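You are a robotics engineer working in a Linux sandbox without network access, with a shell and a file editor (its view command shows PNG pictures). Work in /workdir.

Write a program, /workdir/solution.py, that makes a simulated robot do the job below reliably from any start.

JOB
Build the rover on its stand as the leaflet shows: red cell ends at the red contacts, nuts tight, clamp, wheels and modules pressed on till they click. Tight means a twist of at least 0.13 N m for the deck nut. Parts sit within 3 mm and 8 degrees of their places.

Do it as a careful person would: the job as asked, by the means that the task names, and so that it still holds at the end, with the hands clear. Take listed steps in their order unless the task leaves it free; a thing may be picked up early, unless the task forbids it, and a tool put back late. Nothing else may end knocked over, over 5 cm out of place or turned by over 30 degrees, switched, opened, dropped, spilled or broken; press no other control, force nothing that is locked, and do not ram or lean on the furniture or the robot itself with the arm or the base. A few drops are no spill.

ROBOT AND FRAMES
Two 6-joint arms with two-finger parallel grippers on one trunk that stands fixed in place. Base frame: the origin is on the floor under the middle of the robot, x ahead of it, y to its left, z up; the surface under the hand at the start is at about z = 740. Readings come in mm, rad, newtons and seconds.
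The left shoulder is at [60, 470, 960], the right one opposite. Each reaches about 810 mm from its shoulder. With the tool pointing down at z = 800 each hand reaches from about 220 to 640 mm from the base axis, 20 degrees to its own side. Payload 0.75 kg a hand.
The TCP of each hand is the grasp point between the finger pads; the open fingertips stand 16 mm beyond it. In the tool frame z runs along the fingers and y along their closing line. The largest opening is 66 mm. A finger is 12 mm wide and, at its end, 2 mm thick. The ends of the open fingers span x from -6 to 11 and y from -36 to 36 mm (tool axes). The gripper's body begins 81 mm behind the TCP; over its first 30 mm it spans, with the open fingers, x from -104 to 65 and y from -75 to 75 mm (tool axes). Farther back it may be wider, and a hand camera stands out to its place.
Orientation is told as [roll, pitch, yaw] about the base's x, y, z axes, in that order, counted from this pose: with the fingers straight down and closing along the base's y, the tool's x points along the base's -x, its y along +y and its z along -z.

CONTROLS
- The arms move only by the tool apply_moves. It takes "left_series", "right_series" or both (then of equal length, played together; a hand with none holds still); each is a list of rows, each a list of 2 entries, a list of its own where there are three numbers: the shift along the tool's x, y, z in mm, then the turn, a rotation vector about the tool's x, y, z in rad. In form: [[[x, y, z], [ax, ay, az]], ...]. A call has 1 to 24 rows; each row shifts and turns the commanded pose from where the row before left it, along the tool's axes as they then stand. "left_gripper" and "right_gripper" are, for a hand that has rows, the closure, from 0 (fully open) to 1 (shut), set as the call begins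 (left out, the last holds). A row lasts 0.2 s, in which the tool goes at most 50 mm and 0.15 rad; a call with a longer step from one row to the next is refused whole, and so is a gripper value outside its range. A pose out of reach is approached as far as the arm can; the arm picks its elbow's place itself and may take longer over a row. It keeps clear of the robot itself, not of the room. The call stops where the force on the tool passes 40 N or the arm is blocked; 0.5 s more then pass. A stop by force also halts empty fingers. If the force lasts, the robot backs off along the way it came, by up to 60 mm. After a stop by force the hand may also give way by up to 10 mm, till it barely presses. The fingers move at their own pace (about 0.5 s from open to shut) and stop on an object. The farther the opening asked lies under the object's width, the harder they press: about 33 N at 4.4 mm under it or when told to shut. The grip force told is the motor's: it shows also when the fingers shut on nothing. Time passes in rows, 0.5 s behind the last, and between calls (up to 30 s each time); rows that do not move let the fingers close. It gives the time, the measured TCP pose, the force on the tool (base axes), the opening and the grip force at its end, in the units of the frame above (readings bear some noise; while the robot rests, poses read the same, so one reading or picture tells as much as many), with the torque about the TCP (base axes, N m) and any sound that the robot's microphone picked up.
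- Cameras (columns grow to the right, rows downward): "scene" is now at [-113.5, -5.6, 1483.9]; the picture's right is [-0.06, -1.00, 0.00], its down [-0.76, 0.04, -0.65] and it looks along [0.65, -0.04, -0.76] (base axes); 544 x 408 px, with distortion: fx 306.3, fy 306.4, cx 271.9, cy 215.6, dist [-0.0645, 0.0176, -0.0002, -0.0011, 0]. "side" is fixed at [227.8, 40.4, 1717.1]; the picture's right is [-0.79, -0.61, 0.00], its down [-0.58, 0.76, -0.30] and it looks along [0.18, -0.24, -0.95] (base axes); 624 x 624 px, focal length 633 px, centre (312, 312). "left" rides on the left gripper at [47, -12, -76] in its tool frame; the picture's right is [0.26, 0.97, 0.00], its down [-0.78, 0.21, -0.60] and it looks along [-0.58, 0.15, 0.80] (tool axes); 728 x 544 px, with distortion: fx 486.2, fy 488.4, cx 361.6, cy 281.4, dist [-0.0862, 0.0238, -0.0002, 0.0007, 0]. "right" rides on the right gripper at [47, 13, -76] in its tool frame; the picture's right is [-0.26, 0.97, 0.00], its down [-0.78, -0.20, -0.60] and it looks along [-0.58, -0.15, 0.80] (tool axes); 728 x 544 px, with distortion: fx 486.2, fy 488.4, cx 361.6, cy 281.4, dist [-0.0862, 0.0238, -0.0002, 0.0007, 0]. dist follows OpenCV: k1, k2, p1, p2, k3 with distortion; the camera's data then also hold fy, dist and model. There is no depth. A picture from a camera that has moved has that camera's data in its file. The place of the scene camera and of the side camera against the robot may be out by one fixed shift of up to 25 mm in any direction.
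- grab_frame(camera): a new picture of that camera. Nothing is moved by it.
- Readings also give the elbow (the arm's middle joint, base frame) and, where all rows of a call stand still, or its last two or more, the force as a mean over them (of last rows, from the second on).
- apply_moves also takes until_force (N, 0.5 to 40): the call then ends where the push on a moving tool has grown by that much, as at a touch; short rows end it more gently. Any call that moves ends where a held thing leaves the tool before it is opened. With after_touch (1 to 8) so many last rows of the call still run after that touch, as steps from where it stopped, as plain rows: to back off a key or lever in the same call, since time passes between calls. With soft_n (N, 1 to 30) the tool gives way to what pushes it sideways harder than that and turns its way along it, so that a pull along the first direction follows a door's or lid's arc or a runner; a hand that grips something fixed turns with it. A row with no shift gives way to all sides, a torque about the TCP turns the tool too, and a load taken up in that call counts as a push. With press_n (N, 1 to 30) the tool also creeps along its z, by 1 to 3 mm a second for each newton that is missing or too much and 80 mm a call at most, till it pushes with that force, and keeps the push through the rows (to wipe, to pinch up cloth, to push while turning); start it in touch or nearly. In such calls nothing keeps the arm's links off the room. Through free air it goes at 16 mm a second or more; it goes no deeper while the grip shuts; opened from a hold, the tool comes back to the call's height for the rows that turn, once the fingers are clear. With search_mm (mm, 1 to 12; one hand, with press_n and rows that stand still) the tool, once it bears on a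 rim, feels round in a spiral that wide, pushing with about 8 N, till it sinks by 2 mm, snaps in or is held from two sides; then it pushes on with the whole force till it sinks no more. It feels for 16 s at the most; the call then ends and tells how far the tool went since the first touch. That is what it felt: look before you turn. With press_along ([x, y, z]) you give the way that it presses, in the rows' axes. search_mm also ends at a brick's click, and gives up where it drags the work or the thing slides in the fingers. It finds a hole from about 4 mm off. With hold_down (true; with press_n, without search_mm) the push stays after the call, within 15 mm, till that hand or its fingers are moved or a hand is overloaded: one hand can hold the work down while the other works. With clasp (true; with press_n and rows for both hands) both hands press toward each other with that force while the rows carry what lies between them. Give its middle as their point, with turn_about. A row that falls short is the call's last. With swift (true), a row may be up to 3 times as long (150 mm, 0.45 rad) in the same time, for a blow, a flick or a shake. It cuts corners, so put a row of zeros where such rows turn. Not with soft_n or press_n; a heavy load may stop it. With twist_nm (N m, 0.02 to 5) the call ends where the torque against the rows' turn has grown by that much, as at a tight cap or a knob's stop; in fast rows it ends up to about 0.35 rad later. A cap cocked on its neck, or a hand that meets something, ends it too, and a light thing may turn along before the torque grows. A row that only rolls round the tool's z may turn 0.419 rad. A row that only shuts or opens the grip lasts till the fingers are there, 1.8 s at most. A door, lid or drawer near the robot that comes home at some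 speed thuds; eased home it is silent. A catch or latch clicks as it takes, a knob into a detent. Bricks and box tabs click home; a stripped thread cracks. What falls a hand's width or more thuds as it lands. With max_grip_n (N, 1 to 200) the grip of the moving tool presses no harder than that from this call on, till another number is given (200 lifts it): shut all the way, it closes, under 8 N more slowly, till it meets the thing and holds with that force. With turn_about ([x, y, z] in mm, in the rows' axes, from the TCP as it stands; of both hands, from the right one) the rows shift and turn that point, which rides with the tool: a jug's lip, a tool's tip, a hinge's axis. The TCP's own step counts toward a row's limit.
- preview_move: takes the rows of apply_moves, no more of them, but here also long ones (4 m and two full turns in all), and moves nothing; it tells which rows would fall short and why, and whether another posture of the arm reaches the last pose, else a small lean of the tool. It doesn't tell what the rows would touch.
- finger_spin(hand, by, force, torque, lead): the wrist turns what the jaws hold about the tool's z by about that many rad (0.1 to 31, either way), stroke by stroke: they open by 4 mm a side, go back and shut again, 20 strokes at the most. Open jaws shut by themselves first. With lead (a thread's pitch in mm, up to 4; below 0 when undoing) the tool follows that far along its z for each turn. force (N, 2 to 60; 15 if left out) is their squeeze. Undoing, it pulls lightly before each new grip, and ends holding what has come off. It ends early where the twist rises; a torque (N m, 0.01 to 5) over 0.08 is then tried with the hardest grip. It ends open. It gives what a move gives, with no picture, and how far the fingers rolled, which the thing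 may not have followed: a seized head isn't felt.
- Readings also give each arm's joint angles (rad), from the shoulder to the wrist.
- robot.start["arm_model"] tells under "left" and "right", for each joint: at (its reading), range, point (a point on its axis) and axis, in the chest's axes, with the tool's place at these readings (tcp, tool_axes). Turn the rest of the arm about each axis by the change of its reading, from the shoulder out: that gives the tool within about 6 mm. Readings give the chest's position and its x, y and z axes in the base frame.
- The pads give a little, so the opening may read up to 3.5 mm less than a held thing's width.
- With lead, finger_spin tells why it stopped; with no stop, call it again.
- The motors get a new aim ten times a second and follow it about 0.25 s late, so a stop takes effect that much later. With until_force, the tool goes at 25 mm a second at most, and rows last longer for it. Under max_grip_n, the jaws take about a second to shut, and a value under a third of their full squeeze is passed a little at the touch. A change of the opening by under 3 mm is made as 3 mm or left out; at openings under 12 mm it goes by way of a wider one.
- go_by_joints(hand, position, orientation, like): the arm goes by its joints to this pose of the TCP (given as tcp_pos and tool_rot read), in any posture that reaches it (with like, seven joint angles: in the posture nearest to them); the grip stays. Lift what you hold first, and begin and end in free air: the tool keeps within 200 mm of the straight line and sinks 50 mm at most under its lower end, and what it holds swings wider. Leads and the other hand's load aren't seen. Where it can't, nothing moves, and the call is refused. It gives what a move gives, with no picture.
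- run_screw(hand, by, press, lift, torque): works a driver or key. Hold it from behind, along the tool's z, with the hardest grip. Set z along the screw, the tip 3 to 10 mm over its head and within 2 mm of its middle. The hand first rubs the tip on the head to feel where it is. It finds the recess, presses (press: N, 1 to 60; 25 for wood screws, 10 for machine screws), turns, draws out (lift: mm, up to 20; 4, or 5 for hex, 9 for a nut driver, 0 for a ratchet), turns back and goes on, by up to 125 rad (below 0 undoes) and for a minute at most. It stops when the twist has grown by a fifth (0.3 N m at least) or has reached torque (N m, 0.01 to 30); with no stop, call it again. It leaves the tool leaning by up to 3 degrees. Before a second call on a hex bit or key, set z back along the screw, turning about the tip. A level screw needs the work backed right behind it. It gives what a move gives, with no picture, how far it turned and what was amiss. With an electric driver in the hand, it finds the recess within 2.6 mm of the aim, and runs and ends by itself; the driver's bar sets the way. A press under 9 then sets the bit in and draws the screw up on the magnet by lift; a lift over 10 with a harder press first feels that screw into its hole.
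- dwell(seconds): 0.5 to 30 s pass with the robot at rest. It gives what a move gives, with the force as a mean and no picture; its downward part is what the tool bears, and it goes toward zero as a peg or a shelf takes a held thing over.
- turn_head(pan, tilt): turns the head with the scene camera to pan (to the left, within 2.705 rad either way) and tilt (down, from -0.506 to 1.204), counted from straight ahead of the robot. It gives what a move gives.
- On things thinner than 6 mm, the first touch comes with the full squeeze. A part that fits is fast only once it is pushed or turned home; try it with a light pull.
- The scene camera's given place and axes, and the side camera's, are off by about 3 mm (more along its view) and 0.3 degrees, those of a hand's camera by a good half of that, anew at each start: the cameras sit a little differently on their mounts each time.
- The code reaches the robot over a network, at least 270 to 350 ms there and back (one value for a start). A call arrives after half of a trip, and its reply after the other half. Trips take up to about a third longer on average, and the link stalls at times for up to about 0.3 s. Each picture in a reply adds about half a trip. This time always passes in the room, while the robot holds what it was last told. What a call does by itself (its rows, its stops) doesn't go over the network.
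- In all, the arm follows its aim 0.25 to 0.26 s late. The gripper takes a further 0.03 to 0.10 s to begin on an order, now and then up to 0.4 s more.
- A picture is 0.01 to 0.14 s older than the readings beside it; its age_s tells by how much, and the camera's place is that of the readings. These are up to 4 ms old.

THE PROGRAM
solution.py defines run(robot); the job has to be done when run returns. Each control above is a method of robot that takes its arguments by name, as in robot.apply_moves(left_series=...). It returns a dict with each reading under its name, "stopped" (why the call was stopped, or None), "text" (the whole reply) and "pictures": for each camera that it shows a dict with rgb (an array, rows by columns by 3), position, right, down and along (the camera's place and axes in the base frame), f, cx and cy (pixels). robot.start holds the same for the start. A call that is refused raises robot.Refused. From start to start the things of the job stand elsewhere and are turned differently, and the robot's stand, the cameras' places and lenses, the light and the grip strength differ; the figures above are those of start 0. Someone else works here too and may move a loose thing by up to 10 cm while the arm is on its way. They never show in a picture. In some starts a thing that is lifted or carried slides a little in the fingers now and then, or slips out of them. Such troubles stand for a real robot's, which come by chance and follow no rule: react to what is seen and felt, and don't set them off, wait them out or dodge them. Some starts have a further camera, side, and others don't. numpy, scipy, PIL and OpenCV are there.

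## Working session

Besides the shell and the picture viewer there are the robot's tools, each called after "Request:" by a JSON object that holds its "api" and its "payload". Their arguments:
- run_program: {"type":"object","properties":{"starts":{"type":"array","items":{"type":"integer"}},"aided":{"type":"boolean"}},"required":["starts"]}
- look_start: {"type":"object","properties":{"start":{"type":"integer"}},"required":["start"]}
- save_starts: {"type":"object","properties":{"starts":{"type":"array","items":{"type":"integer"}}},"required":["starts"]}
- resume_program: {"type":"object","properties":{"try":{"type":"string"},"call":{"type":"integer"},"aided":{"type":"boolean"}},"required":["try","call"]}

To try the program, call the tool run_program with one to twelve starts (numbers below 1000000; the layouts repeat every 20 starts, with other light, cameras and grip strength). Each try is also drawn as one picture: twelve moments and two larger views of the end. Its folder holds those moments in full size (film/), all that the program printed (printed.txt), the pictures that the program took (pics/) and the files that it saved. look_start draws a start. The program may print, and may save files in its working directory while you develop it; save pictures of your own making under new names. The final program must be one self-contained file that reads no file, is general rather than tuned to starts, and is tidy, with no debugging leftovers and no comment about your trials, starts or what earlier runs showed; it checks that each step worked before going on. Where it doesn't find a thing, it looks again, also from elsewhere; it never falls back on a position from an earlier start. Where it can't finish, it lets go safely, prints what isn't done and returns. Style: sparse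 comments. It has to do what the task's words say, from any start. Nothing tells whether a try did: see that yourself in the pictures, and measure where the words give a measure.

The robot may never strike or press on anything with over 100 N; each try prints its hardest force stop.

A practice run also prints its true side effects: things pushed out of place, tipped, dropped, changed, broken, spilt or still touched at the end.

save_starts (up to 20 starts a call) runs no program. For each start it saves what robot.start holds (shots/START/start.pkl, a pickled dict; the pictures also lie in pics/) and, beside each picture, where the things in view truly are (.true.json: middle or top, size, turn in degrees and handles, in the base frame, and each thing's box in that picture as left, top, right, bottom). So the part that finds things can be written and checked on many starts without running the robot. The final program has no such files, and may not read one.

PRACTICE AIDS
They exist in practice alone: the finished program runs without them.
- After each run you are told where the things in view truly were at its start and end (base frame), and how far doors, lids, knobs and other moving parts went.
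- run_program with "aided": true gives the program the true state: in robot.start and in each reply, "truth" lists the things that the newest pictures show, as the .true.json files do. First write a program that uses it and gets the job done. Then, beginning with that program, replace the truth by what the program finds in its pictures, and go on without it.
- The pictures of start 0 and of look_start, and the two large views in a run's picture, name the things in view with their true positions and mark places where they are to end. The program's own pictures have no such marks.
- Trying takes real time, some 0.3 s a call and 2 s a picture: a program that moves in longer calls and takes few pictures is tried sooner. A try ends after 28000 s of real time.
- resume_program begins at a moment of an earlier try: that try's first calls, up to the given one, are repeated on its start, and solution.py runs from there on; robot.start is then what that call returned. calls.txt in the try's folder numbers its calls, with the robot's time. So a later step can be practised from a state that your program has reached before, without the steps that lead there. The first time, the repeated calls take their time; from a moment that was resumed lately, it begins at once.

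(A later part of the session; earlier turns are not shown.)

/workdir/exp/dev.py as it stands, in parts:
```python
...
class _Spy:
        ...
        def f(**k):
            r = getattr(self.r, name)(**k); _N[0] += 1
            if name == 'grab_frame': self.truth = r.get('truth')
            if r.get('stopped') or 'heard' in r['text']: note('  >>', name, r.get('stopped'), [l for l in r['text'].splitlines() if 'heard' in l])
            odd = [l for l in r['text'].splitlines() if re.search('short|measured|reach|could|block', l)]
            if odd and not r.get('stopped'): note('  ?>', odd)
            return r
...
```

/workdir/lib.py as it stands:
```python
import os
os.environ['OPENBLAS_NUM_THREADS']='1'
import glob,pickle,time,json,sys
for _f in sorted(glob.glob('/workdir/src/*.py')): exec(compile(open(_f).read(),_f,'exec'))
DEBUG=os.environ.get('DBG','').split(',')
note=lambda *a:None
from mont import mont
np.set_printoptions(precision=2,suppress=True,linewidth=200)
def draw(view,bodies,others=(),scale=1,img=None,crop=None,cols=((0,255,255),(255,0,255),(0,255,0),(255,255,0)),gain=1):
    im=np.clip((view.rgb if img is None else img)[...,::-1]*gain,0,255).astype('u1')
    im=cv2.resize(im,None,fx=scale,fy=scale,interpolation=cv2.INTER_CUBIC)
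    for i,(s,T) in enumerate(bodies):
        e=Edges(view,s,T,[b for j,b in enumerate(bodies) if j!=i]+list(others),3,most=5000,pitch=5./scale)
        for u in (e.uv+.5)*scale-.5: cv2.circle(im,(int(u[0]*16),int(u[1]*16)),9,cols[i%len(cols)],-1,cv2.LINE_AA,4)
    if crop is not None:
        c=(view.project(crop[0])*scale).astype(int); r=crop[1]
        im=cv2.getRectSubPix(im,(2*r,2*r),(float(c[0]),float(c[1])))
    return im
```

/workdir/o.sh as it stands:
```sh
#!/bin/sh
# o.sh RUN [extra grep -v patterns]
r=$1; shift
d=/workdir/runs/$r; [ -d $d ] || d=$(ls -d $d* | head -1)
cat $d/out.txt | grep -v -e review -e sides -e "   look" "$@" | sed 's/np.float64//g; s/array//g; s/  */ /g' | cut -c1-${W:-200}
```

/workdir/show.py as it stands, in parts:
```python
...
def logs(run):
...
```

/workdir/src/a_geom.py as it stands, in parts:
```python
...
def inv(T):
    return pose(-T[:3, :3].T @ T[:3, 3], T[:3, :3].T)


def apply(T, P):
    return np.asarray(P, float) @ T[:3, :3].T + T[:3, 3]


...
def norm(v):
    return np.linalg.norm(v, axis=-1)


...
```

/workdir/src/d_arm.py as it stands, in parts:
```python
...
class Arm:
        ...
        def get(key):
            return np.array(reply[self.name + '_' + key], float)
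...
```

View /workdir/tmp/m.png

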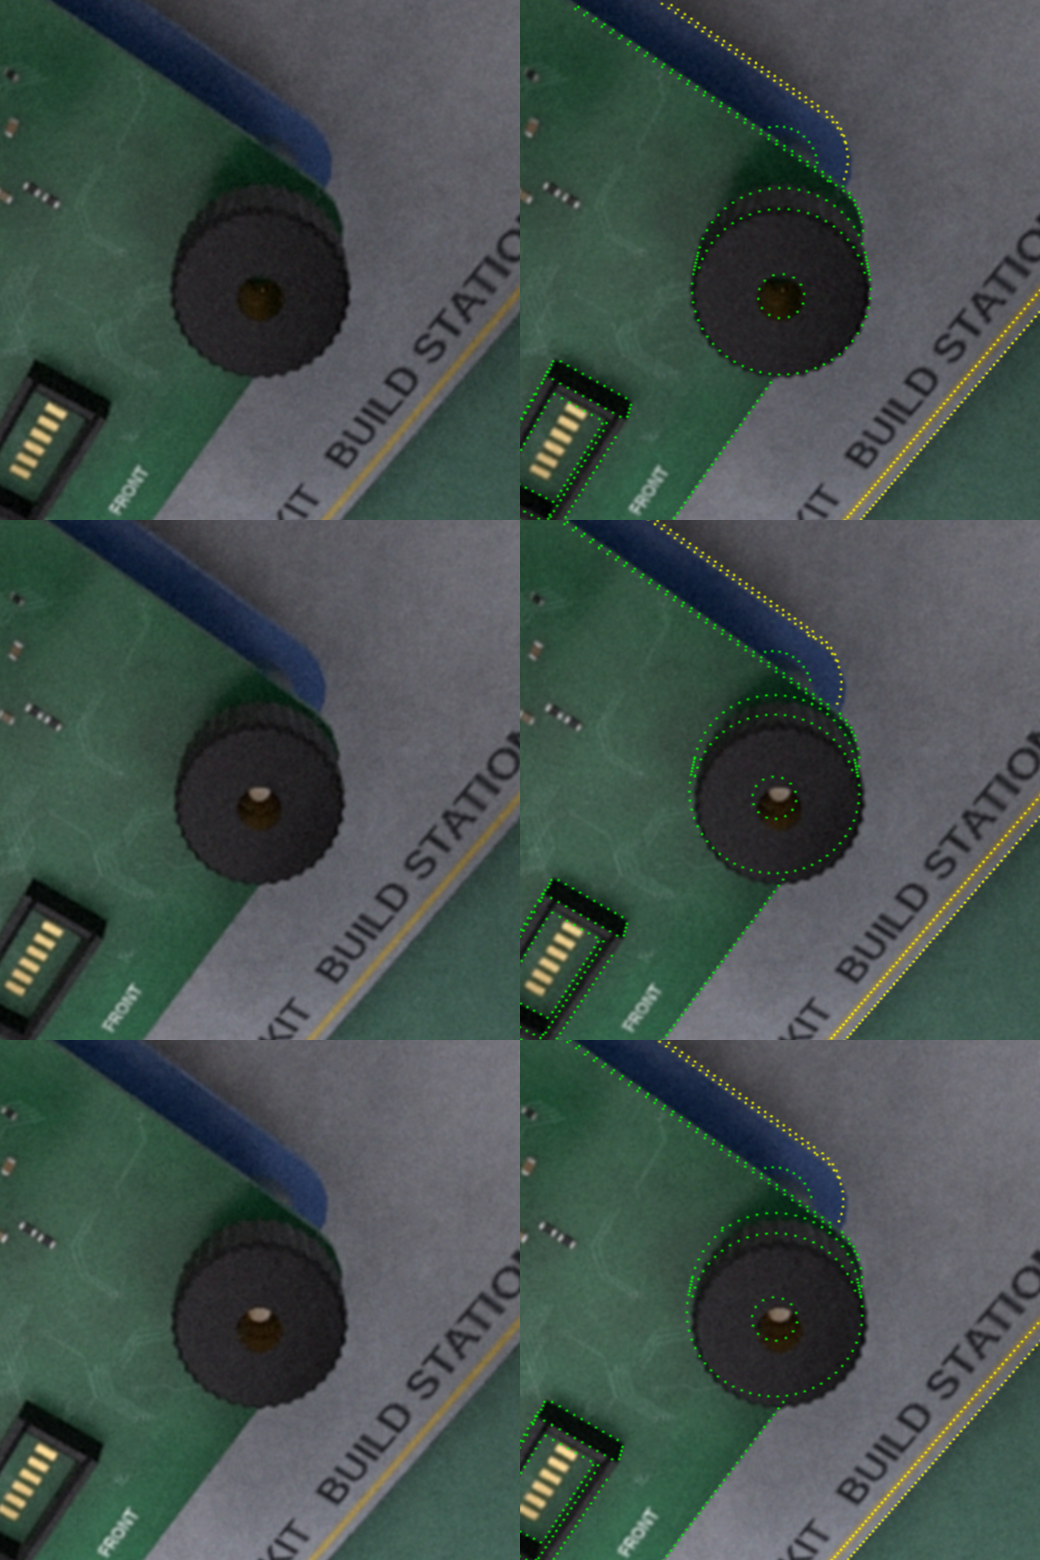

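```bash
cd /workdir; cat > tmp/nuts.py <<'EOF'
import re,glob,sys
for d in sorted(glob.glob('/workdir/runs/%s*'%sys.argv[1])):
    if len(sys.argv)>2 and d.split('start')[1] not in sys.argv[2:]: continue
    print('==',d.split('/')[-1]); line=''; n=0
    for l in open(d+'/out.txt'):
        w=l.split()
        if len(w)<2: continue
        nums=lambda s:[float(x) for x in re.findall(r'-?\d+\.\d*',s)]
        if w[1]=='stroke' and w[2]=='plan':
            if line: print(line)
            n+=1
            line='%s %s n%s tilt%.1f|'%(w[0],w[3][0],w[4],__import__('math').acos(min(1,-nums(l)[-1])))
        elif w[1]=='gauge': v=nums(l); line+=' G%.2f(%.1f %.1f %.1f)'%tuple(v[:4])
        elif w[1]=='stroke':
            v=nums(l); line+=' %s%d'%('' if w[3]=='8' else 'f',round(v[3]*100))+('!' if sum(x*x for x in v[:3])>9 else '')
        elif line and (w[1]=='TROUBLE' or w[1]=='DONE' or w[1]=='>>'):
            line+=' '+' '.join(w[1:5])[:22]; print(line[:230]); line=''
        if n>7: break
EOF
python3 tmp/nuts.py 030 100 104 107 108 113 106 115 103
```

```text
== 030_start100
565 r n27 tilt0.0| G0.54(-0.3 0.6 1.4) 4 2 2 1 4 2 1! 1 2 0! 3! 3 4 f3 f2 f14 f20 f18 f11 G0.49(-0.2 0.3 1.6) DONE nut
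710 r n24 tilt0.3| G0.50(0.8 0.2 1.7) 1 -1! TROUBLE the fingers ca
730 r n23 tilt0.3| G0.50(-0.2 -0.0 1.6) -1 0! -4! -1! -3! 0 2 0! -3 -1! 0! 1 -2! 7! 0 f16 f11 f11 f14 f12 f17 f14 f16 G0.53(0.8 0.1 1.9) DONE nut
852 r n52 tilt0.0| G0.54(0.4 -0.2 -0.7) 5 0 2 6 4 2 8 f15 f20 f24 f18 f27! f24! G0.52(0.1 1.1 -0.8) DONE nut
1005 r n52 tilt0.0| G0.56(0.1 -0.3 0.1) 3 8 7 3 5 8 4! f3 f5 f6 f5 f4 f5 f4 f7 f10 f23 f28 G0.50(0.4 0.6 -1.1) DONE nut
== 030_start103
548 l n21 tilt0.4| G0.53(-0.6 0.0 1.4) 0 -3 4 1 -1 1 -6 -2 -2 -3 2 -5 -2! -1 -1 -3 1 f-6 f4 f19 f14 f16 f16 G0.51(-0.2 -0.4 1.4) DONE nut
679 l n21 tilt0.0| G0.54(0.8 0.6 0.2) 3 0 5 5 1 3 3 2 1 1 5 1 2 8 10! 5 3 f2 f3 f16 f26 f20 f25 G0.51(0.4 0.2 0.8) DONE nut
823 l n52 tilt0.0| G0.45(0.8 -0.1 -1.0) 1 6 1 4 5 6 4! f3 f5 f8 f4 f2 f1 f3 f3 f6 f14 f21 f6 f13 f16 f15 f14! f19 f16 G0.44(0.5 0.5 0.5) DONE nut
== 030_start104
571 r n20 tilt0.0| G0.42(-0.0 -0.0 0.7) 3 1 4 3 2 7 4! 0 3 0 0 2 2 2 0 2 3 6 f11 f16 f24 f23 f21 f21 G0.34(-0.2 -0.9 2.4)
686 r n20 tilt0.0| G0.35(0.4 -0.2 -1.8) 17! TROUBLE the fingers ca
696 r n20 tilt0.0| G0.37(0.3 -0.4 -1.6) 16! TROUBLE the fingers ca
706 r n21 tilt0.0| G0.37(0.2 -0.2 -1.8) 7! 7! 19! TROUBLE the fingers ca
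728 r n21 tilt0.0| G0.35(0.4 -0.3 -1.5) >> apply_moves stopped
738 r n21 tilt0.0| G0.34(0.5 -0.2 -2.3) f18 f18 f15 f16 f16 f14 G0.35(0.3 -0.4 -0.2) DONE nut
809 r n23 tilt0.2| G0.48(1.1 -0.3 0.7) 3! 0 5 0 -2! -1 1 -3 5 5! 3! 2! 2 3 5 0 f0! f8 f8 f29 f22 f17 G0.43(1.2 -0.3 0.6) DONE nut
== 030_start106
587 r n19 tilt0.5| G0.53(-0.8 0.3 2.2) -3 2! -4 -2 -1! -3 3 -4 1 1! -3 -4 0 -4 -2 -5 6 -3 5 f6 f24 f21! f22 f18 f16 G0.54(-0.9 0.2 2.0)
704 r n19 tilt0.5| G0.48(-1.7 0.4 0.6) 7 16 9 10 f19 f20! f21! f15 f16! f14! G0.52(-1.6 0.1 1.8) DONE nut
783 r n15 tilt0.7| G0.55(-1.2 0.2 1.2) 1 -10 -7 -2 -3 -2 -3 -6 2 -8 -8 4 -6 -5 4 -5 -7 -9 -8 -5 -4 3 -7 -2 f15 f11 f12 f7 f10 f-1 f1 f-2 f-10 f2 f8 f6 f4 f0 f4 f0 f3 f6 f0 f2 f4 f7 f5 f4 G0.46(0.2 -0.3 1.0)
994 r n15 tilt0.7| G0.59(-0.9 0.1 1.4) f10 f0 f10 f3 f6 f6 f7 f5 f6 f6 f6 f10 f4 f12 f11 f3 f12 f3 f12 f5 f10 f12 f12 f14 G0.48(-1.0 -0.0 1.3) DONE nut
1136 r n52 tilt0.0| G0.12(-0.1 0.6 0.5) TROUBLE the nut was
1141 r n52 tilt0.0| G0.09(0.1 0.2 -0.2) TROUBLE the nut was
1145 r n52 tilt0.0| G0.09(0.0 0.3 -0.1) TROUBLE the nut was
== 030_start107
493 r n14 tilt0.0| G0.44(-0.2 -1.0 0.2) 2 3 5 2 3 -3! 0 3! 4! 4 1 0! 4! 3! 1! 5! 3! 2! 0 -3! 4 3! 2! 3! 4! 2! f4! f9! f16! f9 f10! f14! f13 f14 f16 f15 f17! G0.08(0.0 -0.2 0.6) TROUBLE the nut was
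677 r n17 tilt0.0| G0.39(0.1 -1.5 -0.3) f18 f20 f17 f18 f22 f20 G0.40(0.2 -1.4 -0.1) DONE nut
738 l n18 tilt0.5| G0.55(0.2 -1.6 1.9) 2 -4 -5 -3 -7 -6 -4 2 -1 -1 -4 -4 -1 -4 0 -3 2 -4 -1 -2 f-1 f3 f15 f12 f17 f4 f11 f8 f13 f9 f14 f7 f13 f13 f8 f11 f5 f11 f13 f6 f8 f13 f7 f9 G0.52(-0.1 -0.8 1.5)
866 l n18 tilt0.5| G0.56(0.1 -1.5 1.9) f10 f14 f13 f12! f15! f12! f17! f10 f8 f17 f14 f16 G0.50(0.1 -1.4 1.8) DONE nut
946 r n52 tilt0.0| G0.56(0.8 -1.5 0.4) 2 5 8 3! 5 2 6 f9 f26 f21 f22 f20 f22 G0.56(0.2 -0.3 0.2) DONE nut
1052 l n52 tilt0.0| G0.54(0.9 -0.2 -1.4) 1 8 5 5 4 3 0 f12 f24 f19 f20 f20 f25 G0.52(0.6 -0.0 -0.6) DONE nut
== 030_start108
523 r n32 tilt0.0| G0.55(-0.6 0.5 1.2) 1 6 7 2 0 0 3 3 3 4 5 f6 f14 f27 f20 f21 f24 G0.51(-0.8 0.6 1.7) DONE nut
629 r n23 tilt0.3| G0.52(0.3 0.1 1.9) 1 -1 5 -1 3 1 -3 2 0 2 -1 2 -6 3 -2 7 f10 f22 f23 f18 f17 f3 G0.54(-0.1 -0.2 1.6) DONE nut
753 r n52 tilt0.0| G0.53(-0.3 1.1 0.5) 4 5 4 6 4 2 6 f12 f20 f30 f27! f26! f24 G0.52(-0.1 0.3 0.2) DONE nut
864 r n52 tilt0.0| G0.58(-0.2 0.8 0.1) 1 2 5 -2 0 2 0 f4 f5 f10 f22 f12 f15! G0.08(-0.1 0.5 -1.0) TROUBLE the nut was
948 r n52 tilt0.0| G0.55(-0.2 0.8 0.1) f12! f14! f12! f13! f19! f15! G0.51(-0.1 1.3 -0.6) DONE nut
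== 030_start113
679 r n15 tilt0.5| G0.53(-0.1 0.1 0.6) -2 -1 0 2 1 -3 -4 -6 0 0 -6 -2 2 -4 -6 -5 -5 -6 -7 -4 -3 -7 -5 -10 f-5 f1 f10 f22 f18 f21 G0.54(-0.2 0.1 0.8) DONE nut
800 r n13 tilt0.8| G0.58(0.2 -0.2 1.6) -11 -8! -12 -4 -3 -1 -7 -9 -5 -6 -6 -11 -3 -6 -4 -7 1 -4 -11! 2 -8 -8 3 -8 -6 -13 -9 -10 f-12 f-7 f-5 f6 f0 f5 f4 f10 f10 f13 f7 f10 f6 f6 f16 f8 f14 f7 f6 f18 f4 f10 f12 f10! G0.60(0.1 -0.2 
1019 r n52 tilt0.0| G0.55(0.2 0.1 -0.4) 0 6 4 6 4 6 10 f15 f14 f16 f16 f17 f19 G0.49(-0.5 1.2 0.6) DONE nut
1135 l n53 tilt0.0| G0.57(0.4 0.5 1.0) -1 1 1 3 6 -2 6! f7! f15 f11 f21 f17! f22 G0.54(0.2 0.2 0.6) DONE nut
== 030_start115
551 r n52 tilt0.0| G0.46(-0.5 0.2 0.7) 2 2! 3 4 4 2 9 f15 f26 f24 f25 f29 f31 G0.38(-0.4 -0.5 2.0) DONE nut
697 r n18 tilt0.4| G0.49(0.2 0.3 2.2) 0! -3 -4 -5 -3! 1! -4 -4 -1! 0 3 -4 -7 -6 1 -2! 1 1 -7 -5 f-8 f4 f11 f18 f21 f22 G0.50(0.1 0.1 1.9) DONE nut
851 r n52 tilt0.0| G0.56(-0.5 1.3 -0.2) 2 0 8 2 0 3 2 f5 f0 f2 f5 f3 f4 f3 f4 f7 f4 f11 f25! f19 G0.53(-0.5 1.4 -0.1) DONE nut
996 l n52 tilt0.0| G0.51(0.4 0.9 1.9) 1 4 1 3 1 3 5 f16 f22 f24 f32 f26 f28 G0.50(0.2 0.7 2.1)
1087 l n52 tilt0.0| G0.51(0.3 0.6 0.8) >> apply_moves stopped
1097 l n52 tilt0.0| G0.49(-0.3 -0.5 -1.1) 5! 6! f19 f12 f25 f18 f17 f19 G0.04(-0.0 0.0 0.7) TROUBLE the nut was
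1144 l n52 tilt0.0| G0.47(0.4 0.6 2.2) >> apply_moves stopped
```

```bash
cd /workdir; W=170 ./o.sh 030_start103 | awk '$1>=936 && $1<1075' | grep -v -e ' mark 0' | head -60; W=170 ./o.sh 030_start115 | awk '$1>=1080 && $1<1100'; ls runs/030_start103; cat runs/030_start103/printed.txt | head -20
```

```text
936 gauge 107 0.44 [0.52 0.46 0.5 ]
936 DONE nut
936 == saved 14 call 936 real 1411 cpu 91
936 plan nut right True ((0.45468060506257624), 0) 0.0 [-0.35 -0.33 -0.88] [ 0.35 0.35 -0.87] [-73.17 45.47 73.11] [7.86 0. 9.01]
946 at grasp [-0.06 0.06 0.11 0. -0. 0. ] [0.6 0.9 1.1]
947 width 20.7 21.8
951 load 45 0.23 0.56 [ 0.46 0.92 0.31 -0.01 -0.52 -0.01] [-1.39 0.55 5.36 -0.19 4.1 -0.11]
953 to 8.7 0.0 9.87 [0.19 0.48 0. ] [-2.5 -4. 0.5]
954 load 47 0.61 0.66 [-0.08 -0.01 0.11 0.02 1.12 0.01] [-0.49 -0.05 0.28 0.14 52.66 0.08]
955 to 6.2 0.0 8.16 [-0.08 0.79 0. ] [-0.7 1.4 2.3]
956 to 3.9 0.0 2.32 [-0.43 -0.45 0. ] [-1.1 -2.6 0.6]
957 to 1.7 0.0 1.86 [-0.21 -0.55 0. ] [-2.2 -5.1 3.5]
958 to -0.3 0.0 1.76 [ 0.21 -0.83 0. ] [-1.5 -2.9 3.5]
959 to -0.2 0.0 1.28 [ 0.78 -1.29 0. ] [-2. -3.3 5. ]
960 to -0.2 0.7 1.02 [ 0.63 -1.17 0. ] [-0.7 -3.9 5.5]
961 to -0.5 1.4 0.91 [ 0.78 -0.99 0. ] [-1.7 -3.4 6.3]
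962 to -0.6 2.1 1.09 [ 0.9 -0.84 0. ] [ -3.9 -12.7 5.7]
963 to -0.4 2.1 1.15 [ 0.91 -0.95 0. ] [1.1 0.3 6.9]
964 to -0.3 2.1 1.03 [ 1.05 -0.62 0. ] [ -6.4 -15.2 7.1]
965 load 46 0.57 0.57 [-0.23 0.1 0.09 0. -0.77 0.02] [-0.44 0.03 0.41 0.27 4.46 0.17]
966 to -0.4 2.1 1.11 [ 0.54 -2.01 0. ] [ 2.8 3.7 -0.7]
967 to -0.4 2.1 1.10 [ 0.74 -1.78 0. ] [0.4 1.7 1.4]
968 to -0.4 2.1 1.04 [ 1.22 -1.36 0. ] [ -6. -14.4 8.1]
969 to -0.5 2.1 1.05 [ 0.87 -2.18 0. ] [2.6 4.5 0.1]
970 to -0.5 2.1 1.00 [ 1.17 -1.47 0. ] [ -7.2 -15.9 7.2]
971 to -0.5 2.1 1.07 [ 1.17 -1.65 0. ] [-0.8 -3.5 1.6]
972 load 47 0.54 0.57 [-0.29 0.07 0.05 -0.01 -0.89 0.01] [-0.58 -0.03 0.45 0.15 9.26 0.08]
973 to -0.3 2.1 0.86 [ 0.63 -1.83 0. ] [2.5 5.5 0.4]
974 to -0.6 2.1 1.02 [ 0.68 -1.22 0. ] [ -6.6 -14.3 7.2]
975 to -0.5 2.1 0.90 [ 0.62 -2.07 0. ] [ 2.7 3.4 -0.3]
976 to -0.6 2.1 0.77 [ 0.84 -1.45 0. ] [ -7.4 -13.7 5.7]
978 load 46 0.57 0.59 [-0.32 0.05 0.05 -0.02 -0.73 0.01] [-0.61 -0.03 0.44 0.19 12.2 0.1 ]
978 seated False ((1.9378469821288604), ([ 0.54, -0.5 , 0. ])) [-1.9 -3.6 -3. ]
979 to -0.3 0.0 1.72 [ 0.46 -1.37 0. ] [-1.2 -1.6 -0.7]
980 to -0.3 1.5 0.84 [ 0.56 -1.19 0. ] [-1.9 -2.6 4.7]
982 load 47 0.53 0.56 [-0.31 0.06 0.04 -0. -0.8 0.02] [-0.67 -0.04 0.43 0.16 19.72 0.09]
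982 seated False ((3.1747168274572886), ([ 0.69, -0.52, 0. ])) [-0.6 -3.5 -1. ]
984 load 47 0.64 0.68 [-0.35 0.02 0.09 -0.05 -0.82 -0.01] [-0.67 -0.08 0.53 0.07 12.29 0.02]
986 to 8.7 0.0 8.34 [0.16 0.47 0. ] [-1. -1.4 0.1]
987 load 47 0.65 0.68 [-0.35 0.01 0.08 -0.08 -0.64 -0.03] [-0.69 -0.07 0.48 -0.1 18.66 -0.07]
988 to 6.2 0.0 4.07 [-0.38 -0.2 0. ] [-1.2 -3.3 0.2]
989 to 3.9 0.0 3.98 [-0.38 -0.21 0. ] [-1. -3.4 0.1]
990 to 1.7 0.0 3.26 [-0.3 0.4 0. ] [0.7 0.1 1.1]
991 to -0.3 0.0 1.42 [ 0.7 -1.07 0. ] [-2.3 -4.6 3.7]
992 to -0.6 0.0 1.46 [ 0.81 -0.92 0. ] [-4.3 -9.8 2.3]
993 to -0.0 0.7 1.47 [ 0.79 -0.85 0. ] [-3.2 -9.3 3.1]
994 to -0.0 1.4 1.48 [ 0.79 -0.86 0. ] [ -4.4 -11. 3. ]
995 to -0.0 2.1 1.47 [ 0.72 -0.66 0. ] [ -3.1 -12.1 3.4]
996 to -0.0 2.1 1.39 [ 0.7 -0.9 0. ] [0.1 0.4 7.6]
997 to -0.1 2.1 1.40 [ 0.72 -0.65 0. ] [ -3. -10.5 4.4]
998 load 45 0.54 0.58 [-0.5 0.16 0.12 -0.1 -1.81 -0.02] [-0.99 0.01 0.84 0.17 10.78 0.1 ]
999 to 0.1 2.1 1.21 [ 0.45 -2.03 0. ] [3.2 3.3 0.1]
1000 to -0.3 2.1 1.20 [ 0.83 -1.37 0. ] [ -7.4 -15.9 7.5]
1001 to -0.3 2.1 1.21 [ 0.73 -1.13 0. ] [ -7. -18.5 7.3]
1002 to -0.3 2.1 1.31 [ 0.5 -1.68 0. ] [1.9 3.1 1.3]
1003 to -0.2 2.1 1.18 [ 0.64 -1.34 0. ] [ -5.9 -14.3 5.5]
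1004 to -0.3 2.1 1.11 [ 0.81 -1. 0. ] [-2. -9.8 8.1]
1005 load 45 0.56 0.60 [-0.55 0.19 0.08 -0.09 -2.3 -0.01] [-0.93 0.05 0.75 0.1 -3.3 0.07]
1006 to 0.1 2.1 1.37 [ 0.59 -1.48 0. ] [-2.5 -6.6 4. ]
1007 to -0.1 2.1 1.19 [ 0.78 -1.28 0. ] [ -6.6 -15.3 6.5]
1081 stroke 4 23 [-0.02 1.75 0.64] twist 0.264 w 20.5 [-3. 5.4 0.7]
1083 stroke 4 23 [-0.26 0.68 1.03] twist 0.284 w 20.5 [-2.8 5.1 0.4]
1087 gauge 107 0.50 [0.2 0.73 2.09]
1087 stroke plan left 52 [ 0. 0. -1.]
1090 gauge 107 0.51 [0.27 0.56 0.83]
1095 >> apply_moves stopped in row 8 (left hand): the held thing left the tool; the commanded pose is now the measured one []
1095 TROUBLE stopped in row 8 (left hand): the held thing left the tool; the commanded pose is now the measured one
1097 stroke plan left 52 [ 0. 0. -1.]
calls.txt
film
film.png
out.txt
pics
printed.txt
solution.py
state_0.pkl
state_1.pkl
state_10.pkl
state_11.pkl
state_12.pkl
state_13.pkl
state_14.pkl
state_2.pkl
state_3.pkl
state_4.pkl
state_5.pkl
state_6.pkl
state_7.pkl
state_8.pkl
state_9.pkl
state_s.pkl
views.log
Once more: the clamp was not where it should be.
Once more: stopped in row 6 (left hand): the held thing left the tool; the commanded pose is now the measured one.
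Once more: the cell was not where it should be.
Once more: stopped in row 7 (right hand): the force on the tool passed its limit at 40 N (the readings are from after the stop); the commanded pose is now the measured one.
Once more: stopped in row 3 (right hand): the force on the tool passed its limit at 44 N (the readings are from after the stop); the commanded pose is now the measured one.
Once more: stopped in row 2 (right hand): the force on the tool passed its limit at 40 N (the readings are from after the stop); the commanded pose is now the measured one.
Once more: stopped in row 2 (right hand): the force on the tool passed its limit at 45 N (the readings are from after the stop); the commanded pose is now the measured one.
Once more: stopped in row 2 (right hand): the force on the tool passed its limit at 46 N (the readings are from after the stop); the commanded pose is now the measured one.
Once more: stopped in row 2 (right hand): the force on the tool passed its limit at 47 N (the readings are from after the stop); the commanded pose is now the measured one.
Once more: stopped in row 2 (right hand): the force on the tool passed its limit at 48 N (the readings are from after the stop); the commanded pose is now the measured one.
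Once more: stopped in row 2 (right hand): the force on the tool passed its limit at 46 N (the readings are from after the stop); the commanded pose is now the measured one.
Once more: stopped in row 2 (right hand): the force on the tool passed its limit at 45 N (the readings are from after the stop); the commanded pose is now the measured one.
Once more: stopped in row 3 (right hand): the force on the tool passed its limit at 42 N (the readings are from after the stop); the commanded pose is now the measured one.
Once more: stopped in row 3 (right hand): the force on the tool passed its limit at 44 N (the readings are from after the stop); the commanded pose is now the measured one.
Once more: stopped in row 3 (right hand): the force on the tool passed its limit at 44 N (the readings are from after the stop); the commanded pose is now the measured one.
```

```bash
cd /workdir; W=170 ./o.sh 030_start103 | awk '$1>=1008' | grep -v -e ' mark 0' -e ' load ' | awk '{ if ($2=="to") { n++; if (n%5==1) print } else {n=0; print} }' | head -44
```

```text
1008 to -0.3 2.1 1.23 [ 0.46 -1.68 0. ] [2.8 5. 0.8]
1018 to 6.2 0.0 5.07 [ 0.51 -1.24 0. ] [-1. -2.7 -1.8]
1023 to -0.0 0.7 1.41 [0.44 0.23 0. ] [-1.3 -1.9 7.9]
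1029 to 0.3 2.1 1.36 [ 1.17 -1.52 0. ] [-0.8 -3.9 8.2]
1034 to -0.3 2.1 1.07 [ 1.22 -0.89 0. ] [-2.3 -5.8 11.3]
1040 to -0.2 2.1 1.38 [ 0.9 -0.95 0. ] [ -5.2 -15. 6. ]
1048 >> apply_moves stopped in row 7 (right hand): the force on the tool passed its limit at 40 N (the readings are from after the stop); the commanded pose is now the me
1048 TROUBLE stopped in row 7 (right hand): the force on the tool passed its limit at 40 N (the readings are from after the stop); the commanded pose is now the measured 
1053 >> apply_moves stopped in row 3 (right hand): the force on the tool passed its limit at 44 N (the readings are from after the stop); the commanded pose is now the me
1053 TROUBLE stopped in row 3 (right hand): the force on the tool passed its limit at 44 N (the readings are from after the stop); the commanded pose is now the measured 
1056 >> apply_moves stopped in row 2 (right hand): the force on the tool passed its limit at 40 N (the readings are from after the stop); the commanded pose is now the me
1056 TROUBLE stopped in row 2 (right hand): the force on the tool passed its limit at 40 N (the readings are from after the stop); the commanded pose is now the measured 
1059 >> apply_moves stopped in row 2 (right hand): the force on the tool passed its limit at 45 N (the readings are from after the stop); the commanded pose is now the me
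1059 TROUBLE stopped in row 2 (right hand): the force on the tool passed its limit at 45 N (the readings are from after the stop); the commanded pose is now the measured 
1062 >> apply_moves stopped in row 2 (right hand): the force on the tool passed its limit at 46 N (the readings are from after the stop); the commanded pose is now the me
1062 TROUBLE stopped in row 2 (right hand): the force on the tool passed its limit at 46 N (the readings are from after the stop); the commanded pose is now the measured 
1065 >> apply_moves stopped in row 2 (right hand): the force on the tool passed its limit at 47 N (the readings are from after the stop); the commanded pose is now the me
1065 TROUBLE stopped in row 2 (right hand): the force on the tool passed its limit at 47 N (the readings are from after the stop); the commanded pose is now the measured 
1068 >> apply_moves stopped in row 2 (right hand): the force on the tool passed its limit at 48 N (the readings are from after the stop); the commanded pose is now the me
1068 TROUBLE stopped in row 2 (right hand): the force on the tool passed its limit at 48 N (the readings are from after the stop); the commanded pose is now the measured 
1071 >> apply_moves stopped in row 2 (right hand): the force on the tool passed its limit at 46 N (the readings are from after the stop); the commanded pose is now the me
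1071 TROUBLE stopped in row 2 (right hand): the force on the tool passed its limit at 46 N (the readings are from after the stop); the commanded pose is now the measured 
1074 >> apply_moves stopped in row 2 (right hand): the force on the tool passed its limit at 45 N (the readings are from after the stop); the commanded pose is now the me
1074 TROUBLE stopped in row 2 (right hand): the force on the tool passed its limit at 45 N (the readings are from after the stop); the commanded pose is now the measured 
1077 >> apply_moves stopped in row 3 (right hand): the force on the tool passed its limit at 42 N (the readings are from after the stop); the commanded pose is now the me
1077 TROUBLE stopped in row 3 (right hand): the force on the tool passed its limit at 42 N (the readings are from after the stop); the commanded pose is now the measured 
1080 >> apply_moves stopped in row 3 (right hand): the force on the tool passed its limit at 44 N (the readings are from after the stop); the commanded pose is now the me
1080 TROUBLE stopped in row 3 (right hand): the force on the tool passed its limit at 44 N (the readings are from after the stop); the commanded pose is now the measured 
1083 >> apply_moves stopped in row 3 (right hand): the force on the tool passed its limit at 44 N (the readings are from after the stop); the commanded pose is now the me
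1083 TROUBLE stopped in row 3 (right hand): the force on the tool passed its limit at 44 N (the readings are from after the stop); the commanded pose is now the measured 
1083 GAVE UP the nut could not be fitted
```

```bash
cd /workdir; W=165 ./o.sh 030_start102 | awk '$1>=472' | grep -v -e ' mark 0' | awk '{ if ($2=="to") { n++; if (n%2==1) print } else {n=0; print} }' | head -64
```

```text
472 inspect (60, (0.35), ([ 0.12, -0.33, 0.03, 2.03, 0.86, 0. ])) (61, (0.34), ([ 0.24, -0.74, 0.95, -20.18, -2.8 , 0.04]))
472 DONE spacer
472 == saved 9 call 472 real 577 cpu 75
472 plan spacer right True ((0.20941639619264124), 0) 0.0 [ 0.24 -0.24 -0.94] [-0.09 0.33 -0.94] [-72.95 43.23 41.11] [ 5.15 0. 14.51]
482 at grasp [ 0.02 0.19 0.65 -0.01 -0.01 -0. ] [0.6 0.3 1.6]
483 width 11.5 13
487 load 0 0.00 0.00 [-0. 0. -0. -0. 0. -0.] [-0. 0. -0. -0. 0. -0.]
489 to 49.0 0.0 54.40 [-1.34 2.67 0. ] [-0.3 -0.8 6.9]
490 load 0 0.00 0.00 [-0. 0. -0. -0. 0. -0.] [-0. 0. -0. -0. 0. -0.]
491 to 46.5 0.0 52.25 [-3.21 5.57 0. ] [-0.7 1.5 12.6]
493 to 42.0 0.0 38.48 [-3.52 1.61 0. ] [-2. 0.7 8.7]
496 to 6.5 0.0 9.46 [ 0.19 -0.31 0. ] [-2.1 -2.2 16.5]
498 load 0 0.00 0.00 [-0. 0. -0. -0. 0. -0.] [-0. 0. -0. -0. 0. -0.]
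498 seated False ((9.570702231322631), ([-0.8 , -1.17, 0. ])) [-1. 0.1 5.1]
499 to 6.6 0.0 9.56 [ 0.3 -1.02 0. ] [-0.1 0.5 11.6]
501 load 0 0.00 0.00 [-0. 0. -0. -0. 0. -0.] [-0. 0. -0. -0. 0. -0.]
501 seated False ((9.665613902210104), ([-0.32, -1.03, 0. ])) [-0.7 -0.7 6.2]
503 load 0 0.00 0.00 [-0. 0. -0. -0. 0. -0.] [-0. 0. -0. -0. 0. -0.]
505 to 49.0 0.0 49.48 [1.43 0.05 0. ] [-0.3 -0.8 13.4]
506 load 0 0.00 0.00 [-0. 0. -0. -0. 0. -0.] [-0. 0. -0. -0. 0. -0.]
507 to 46.5 0.0 48.02 [0.38 1.35 0. ] [-3.6 -3. 10.7]
509 to 42.0 0.0 37.46 [-2.71 -3.07 0. ] [-4.5 -3.6 0.6]
512 to 1.9 0.0 3.74 [-1.7 -0.95 0. ] [-1.8 -1.5 8. ]
514 to -0.2 0.0 2.38 [-1.53 -0.29 0. ] [-1.8 -2.5 8.3]
516 load 0 0.00 0.00 [-0. 0. -0. -0. 0. -0.] [-0. 0. -0. -0. 0. -0.]
516 seated False ((4.021559687413845), ([-2.36, 0.26, 0. ])) [3.1 1.8 5.2]
517 to 1.0 0.0 2.81 [-1.5 0.81 0. ] [-1.6 -1.8 7.5]
520 load 0 0.00 0.00 [-0. 0. -0. -0. 0. -0.] [-0. 0. -0. -0. 0. -0.]
520 seated False ((3.120164623036512), ([-2.6 , 1.64, 0. ])) [-0.2 -0.1 3.7]
522 load 0 0.00 0.00 [-0. 0. -0. -0. 0. -0.] [-0. 0. -0. -0. 0. -0.]
524 to 49.0 0.0 46.08 [-0.29 -1.76 0. ] [-2.8 -1.9 0.3]
525 load 0 0.00 0.00 [-0. 0. -0. -0. 0. -0.] [-0. 0. -0. -0. 0. -0.]
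526 to 46.5 0.0 45.41 [-0.26 -0.81 0. ] [0.4 0.8 0.5]
528 to 42.0 0.0 42.19 [ 0.18 -0.77 0. ] [-0.4 -1.3 1.2]
530 to 38.4 0.0 38.30 [-0.53 0.01 0. ] [-2.6 -1. -0.1]
534 load 0 0.00 0.00 [-0. 0. -0. -0. 0. -0.] [-0. 0. -0. -0. 0. -0.]
534 seated False ((5.232400190927326), ([-3.49, -0.64, 0. ])) [-0.2 0.1 -0.8]
535 to 2.2 0.0 4.29 [-2.3 -0.36 0. ] [3.7 1.6 4.8]
538 load 0 0.00 0.00 [-0. 0. -0. -0. 0. -0.] [-0. 0. -0. -0. 0. -0.]
538 seated False ((5.022977685155585), ([-3.14, 0.33, 0. ])) [3.3 2.9 2.1]
542 load 0 0.00 0.00 [-0. 0. -0. -0. 0. -0.] [-0. 0. -0. -0. 0. -0.]
551 plan spacer right True ((0.20989193335156708), 0) 0.0 [ 0. 0.34 -0.94] [-0.09 0.33 -0.94] [-72.72 44.04 41.11] [ 5.15 0. 14.51]
561 at grasp [-0.34 0.25 -0.18 0. 0. 0. ] [-1.5 -0.1 1. ]
562 width 11.2 13
565 load 0 0.00 0.00 [-0. 0. -0. -0. 0. -0.] [-0. 0. -0. -0. 0. -0.]
567 to 49.0 0.0 47.20 [-0.43 0.31 0. ] [-0.3 -0.5 0.9]
568 load 0 0.00 0.00 [-0. 0. -0. -0. 0. -0.] [-0. 0. -0. -0. 0. -0.]
569 to 46.5 0.0 46.32 [ 0.83 -1.35 0. ] [-0.3 -0.8 0.7]
571 to 42.0 0.0 41.92 [0.46 0.51 0. ] [-0.1 -0.3 1.7]
574 to 7.5 0.0 10.35 [0.48 1.41 0. ] [-0.7 -1.4 6.3]
576 load 0 0.00 0.00 [-0. 0. -0. -0. 0. -0.] [-0. 0. -0. -0. 0. -0.]
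576 seated False ((10.526590400823977), ([0.04, 2.44, 0. ])) [2.3 1.9 2.4]
577 to 7.5 0.0 10.45 [0.42 4.22 0. ] [1. 1.5 3.7]
580 load 0 0.00 0.00 [-0. 0. -0. -0. 0. -0.] [-0. 0. -0. -0. 0. -0.]
580 seated False ((10.534884259344047), ([-0.48, 5.42, 0. ])) [1. 0.5 0.6]
582 load 0 0.00 0.00 [-0. 0. -0. -0. 0. -0.] [-0. 0. -0. -0. 0. -0.]
584 to 49.0 0.0 47.13 [-1.13 -0.49 0. ] [-3.6 -2.5 0.5]
585 load 0 0.00 0.00 [-0. 0. -0. -0. 0. -0.] [-0. 0. -0. -0. 0. -0.]
586 to 46.5 0.0 47.04 [-0.33 -0.1 0. ] [-2.8 -2.7 0.8]
588 to 42.0 0.0 39.97 [-0.28 -0.54 0. ] [-0.6 -1.3 0.7]
591 to 7.4 0.0 10.21 [0.2 2.38 0. ] [0.6 0. 5.6]
593 load 0 0.00 0.00 [-0. 0. -0. -0. 0. -0.] [-0. 0. -0. -0. 0. -0.]
593 seated False ((10.90370683150569), ([-0.71, 3.01, 0. ])) [-1.3 -1.1 -0.9]
594 to 7.9 0.0 10.24 [0.07 3.07 0. ] [-3.1 -3.7 3.4]
```

```bash
cd /workdir; ./py show.py 030_start102 487 565 -z 1 -r 250 -n -c 2
```

```text
(no output)
```

View /workdir/tmp/m.png

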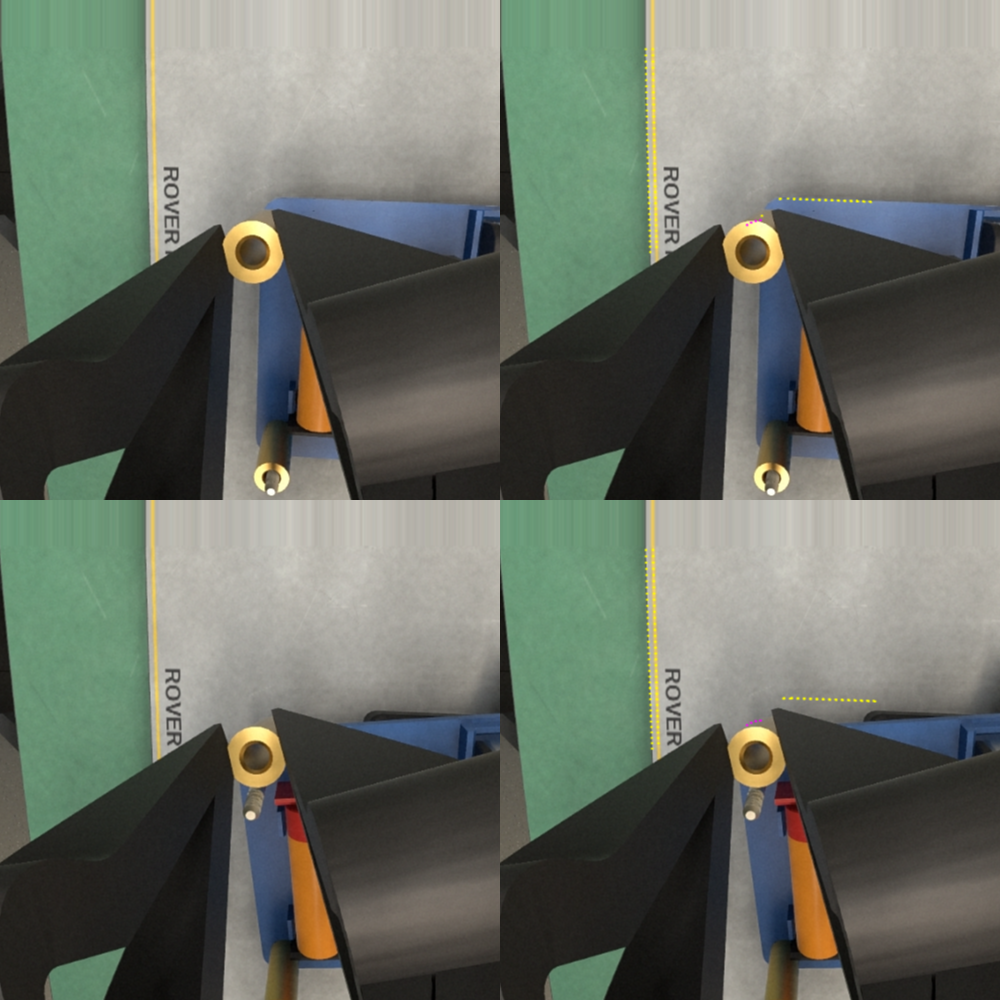

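```bash
cd /workdir; ./py show.py 030_start102 487 490 498 503 -z 2 -r 230 -p -c 4; sed -n 484,492p runs/030_start102/calls.txt | cut -c1-200; cat > tmp/t1.py <<'EOF'
from show import *
L=logs('030_start102')
for c in (479,487,490,498,503,506):
    if c not in L: continue
    r=L[c]
    tr=[t for t in (r['truth'] or []) if 'spacer' in str(t.get('name',t))] if isinstance(r['truth'],list) else r['truth']
    print(c, r['load'] and (apply(inv(r['base']),r['load'][1][:3,3]), r['load'][1][:3,2]), [(t['name'],t.get('middle',t.get('top')),t.get('size')) for t in tr] if isinstance(tr,list) else str(tr)[:600])
EOF
./py tmp/t1.py; ./py show.py 030_start102 487 490 498 503 -z 2 -r 230 -p -c 4
```

```text
484 813.8 s apply_moves
485 819.5 s apply_moves
486 821.8 s apply_moves
487 822.2 s grab_frame
488 823.6 s apply_moves
489 825.1 s apply_moves
490 825.4 s grab_frame
491 827.1 s apply_moves
492 828.5 s apply_moves
487 (array([427.86, -41.71, 853.94]), array([ 0.01, -0.  ,  1.  ])) [('deck spacer', None, [13.0, 13.0, 34.0]), ('deck spacer', None, [13.0, 13.0, 34.0]), ('deck spacer', None, [13.0, 13.0, 34.0]), ('deck spacer', None, [13.0, 13.0, 34.0])]
490 (array([428.85, -40.33, 841.82]), array([ 0.  , -0.01,  1.  ])) [('deck spacer', None, [13.0, 13.0, 34.0]), ('deck spacer', None, [13.0, 13.0, 34.0]), ('deck spacer', None, [13.0, 13.0, 34.0]), ('deck spacer', None, [13.0, 13.0, 34.0])]
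498 (array([429.85, -43.01, 796.98]), array([-0., -0.,  1.])) [('deck spacer', None, [13.0, 13.0, 34.0]), ('deck spacer', None, [13.0, 13.0, 34.0]), ('deck spacer', None, [13.0, 13.0, 34.0]), ('deck spacer', None, [13.0, 13.0, 34.0])]
503 (array([432.66, -46.18, 844.61]), array([-0.02, -0.  ,  1.  ])) [('deck spacer', None, [13.0, 13.0, 34.0]), ('deck spacer', None, [13.0, 13.0, 34.0]), ('deck spacer', None, [13.0, 13.0, 34.0]), ('deck spacer', None, [13.0, 13.0, 34.0])]
506 (array([431.74, -41.02, 836.6 ]), array([ 0., -0.,  1.])) [('deck spacer', None, [13.0, 13.0, 34.0]), ('deck spacer', None, [13.0, 13.0, 34.0]), ('deck spacer', None, [13.0, 13.0, 34.0]), ('deck spacer', None, [13.0, 13.0, 34.0])]
```

View /workdir/tmp/m.png

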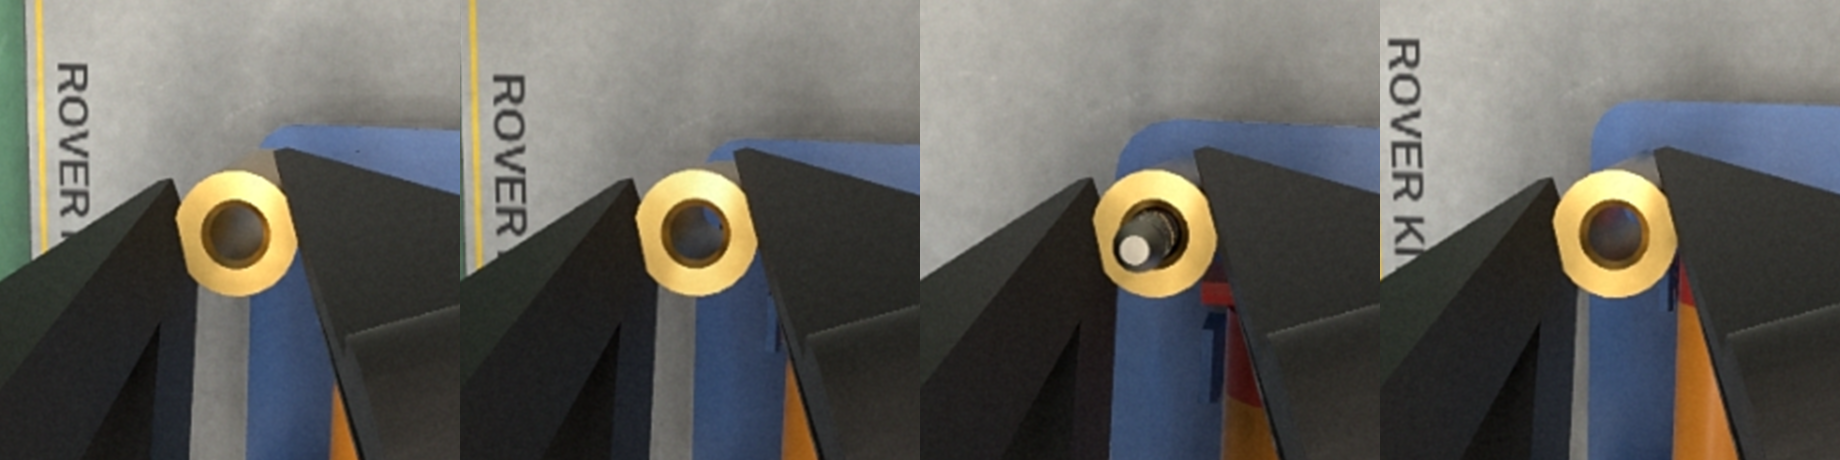

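```bash
cd /workdir; cat > tmp/t1.py <<'EOF'
from show import *
L=logs('030_start102')
ks=[c for c in L if 440<c<600]
print(ks); print([t for t in L[487]['truth'] if 'spacer' in t['name']][0])
for c in ks:
    r=L[c]
    tr=[t for t in r['truth'] if 'spacer' in t['name']]
    key=[k for k in tr[0] if k not in('name','size','box')][0] if tr else None
    if r['load'] and c<570: print(c, r['load'][0], apply(inv(r['base']),r['load'][1][:3,3]), r['load'][1][:3,3], [t[key] for t in tr if norm(np.array(t[key])-apply(inv(r['base']),r['load'][1][:3,3]))<40])
EOF
./py tmp/t1.py;  W=165 ./o.sh 030_start102 | awk '$1>=430 && $1<=472' | grep -e plan -e grasp -e width; grep -e review runs/030_start102/out.txt | awk '$1>=430 && $1<=565'
```

```text
[441, 443, 445, 455, 458, 468, 472, 475, 477, 487, 490, 498, 501, 503, 506, 516, 520, 522, 525, 534, 538, 542, 551, 554, 556, 565, 568, 576, 580, 582, 585, 593, 597, 599]
{'name': 'deck spacer', 'centre': [584.0, -124.0, 789.0], 'size': [13.0, 13.0, 34.0], 'yaw': -35.0, 'tilt': 0, 'foot_top_z': [772.0, 806.0]}
455 spacer [ 429.03 -131.73  853.38] [-74.78 -45.71 107.01] [[437.0, -135.0, 855.0]]
458 spacer [ 429.14 -130.99  835.34] [-74.56 -45.    88.98] [[437.0, -134.0, 837.0]]
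468 spacer [ 429.85 -131.69  787.85] [-73.53 -45.76  41.44] [[438.0, -135.0, 789.0]]
487 spacer [427.86 -41.71 853.94] [-75.85  44.52 107.57] [[436.0, -44.0, 843.0]]
490 spacer [428.85 -40.33 841.82] [-74.78  45.89  95.46] [[437.0, -43.0, 831.0]]
498 spacer [429.85 -43.01 796.98] [-73.56  43.21  50.68] [[438.0, -45.0, 788.0]]
501 spacer [430.36 -42.77 797.08] [-73.05  43.46  50.77] [[439.0, -45.0, 788.0]]
503 spacer [432.66 -46.18 844.61] [-71.09  40.07  98.34] [[441.0, -49.0, 835.0]]
506 spacer [431.74 -41.02 836.6 ] [-71.92  45.21  90.35] [[439.0, -44.0, 828.0]]
516 spacer [428.3  -41.93 791.38] [-75.11  44.31  45.13] [[436.0, -45.0, 783.0]]
520 spacer [428.05 -40.59 790.46] [-75.34  45.64  44.23] [[436.0, -44.0, 782.0]]
522 spacer [428.31 -43.13 849.82] [-75.48  43.14 103.6 ] [[436.0, -46.0, 841.0]]
525 spacer [429.83 -43.45 833.45] [-73.87  42.82  87.25] [[438.0, -47.0, 825.0]]
534 spacer [427.5  -42.74 792.52] [-75.97  43.53  46.34] [[435.0, -46.0, 784.0]]
538 spacer [427.67 -41.9  792.31] [-75.78  44.35  46.13] [[436.0, -45.0, 784.0]]
542 spacer [ 373.29 -392.98  792.51] [-131.74 -306.27   46.09] [[380.0, -396.0, 784.0]]
565 spacer [426.85 -40.54 853.32] [-77.45  45.99 107.43] [[435.0, -44.0, 840.0]]
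568 spacer [430.57 -42.23 833.53] [-73.59  44.25  87.67] [[439.0, -46.0, 820.0]]
441 plan spacer right True ((0.20908235099191647), 0) 0.0 [ 0.09 -0.33 -0.94] [ 0. 0.34 -0.94] [-72.44 -44.6 41.1 ] [ 5.15 0. 14.51]
450 at grasp [-0.25 0.12 -0.43 -0. 0. -0. ] [-0.3 -0.2 1.2]
451 width 11.5 13
472 plan spacer right True ((0.20941639619264124), 0) 0.0 [ 0.24 -0.24 -0.94] [-0.09 0.33 -0.94] [-72.95 43.23 41.11] [ 5.15 0. 14.51]
443 review spacer True 0.55 [-0.08  0.2   0.03 -0.    0.    0.  ]
445 review spacer True 0.40 [-0.04 -0.01  0.01  0.   -0.   -0.  ]
475 review spacer True 0.64 [-0.02  0.    0.   -0.   -0.    0.  ]
477 review spacer True 0.28 [-0.04  0.01 -0.03 -0.   -0.   -0.  ]
551 review spacer False 0.27 [ 4.21 -0.17 -5.23  0.01 -0.03 -0.  ]
554 review spacer True 0.30 [-0.03 -0.    0.   -0.    0.   -0.  ]
556 review spacer True 0.41 [ 0.01 -0.02  0.01 -0.   -0.    0.  ]
```

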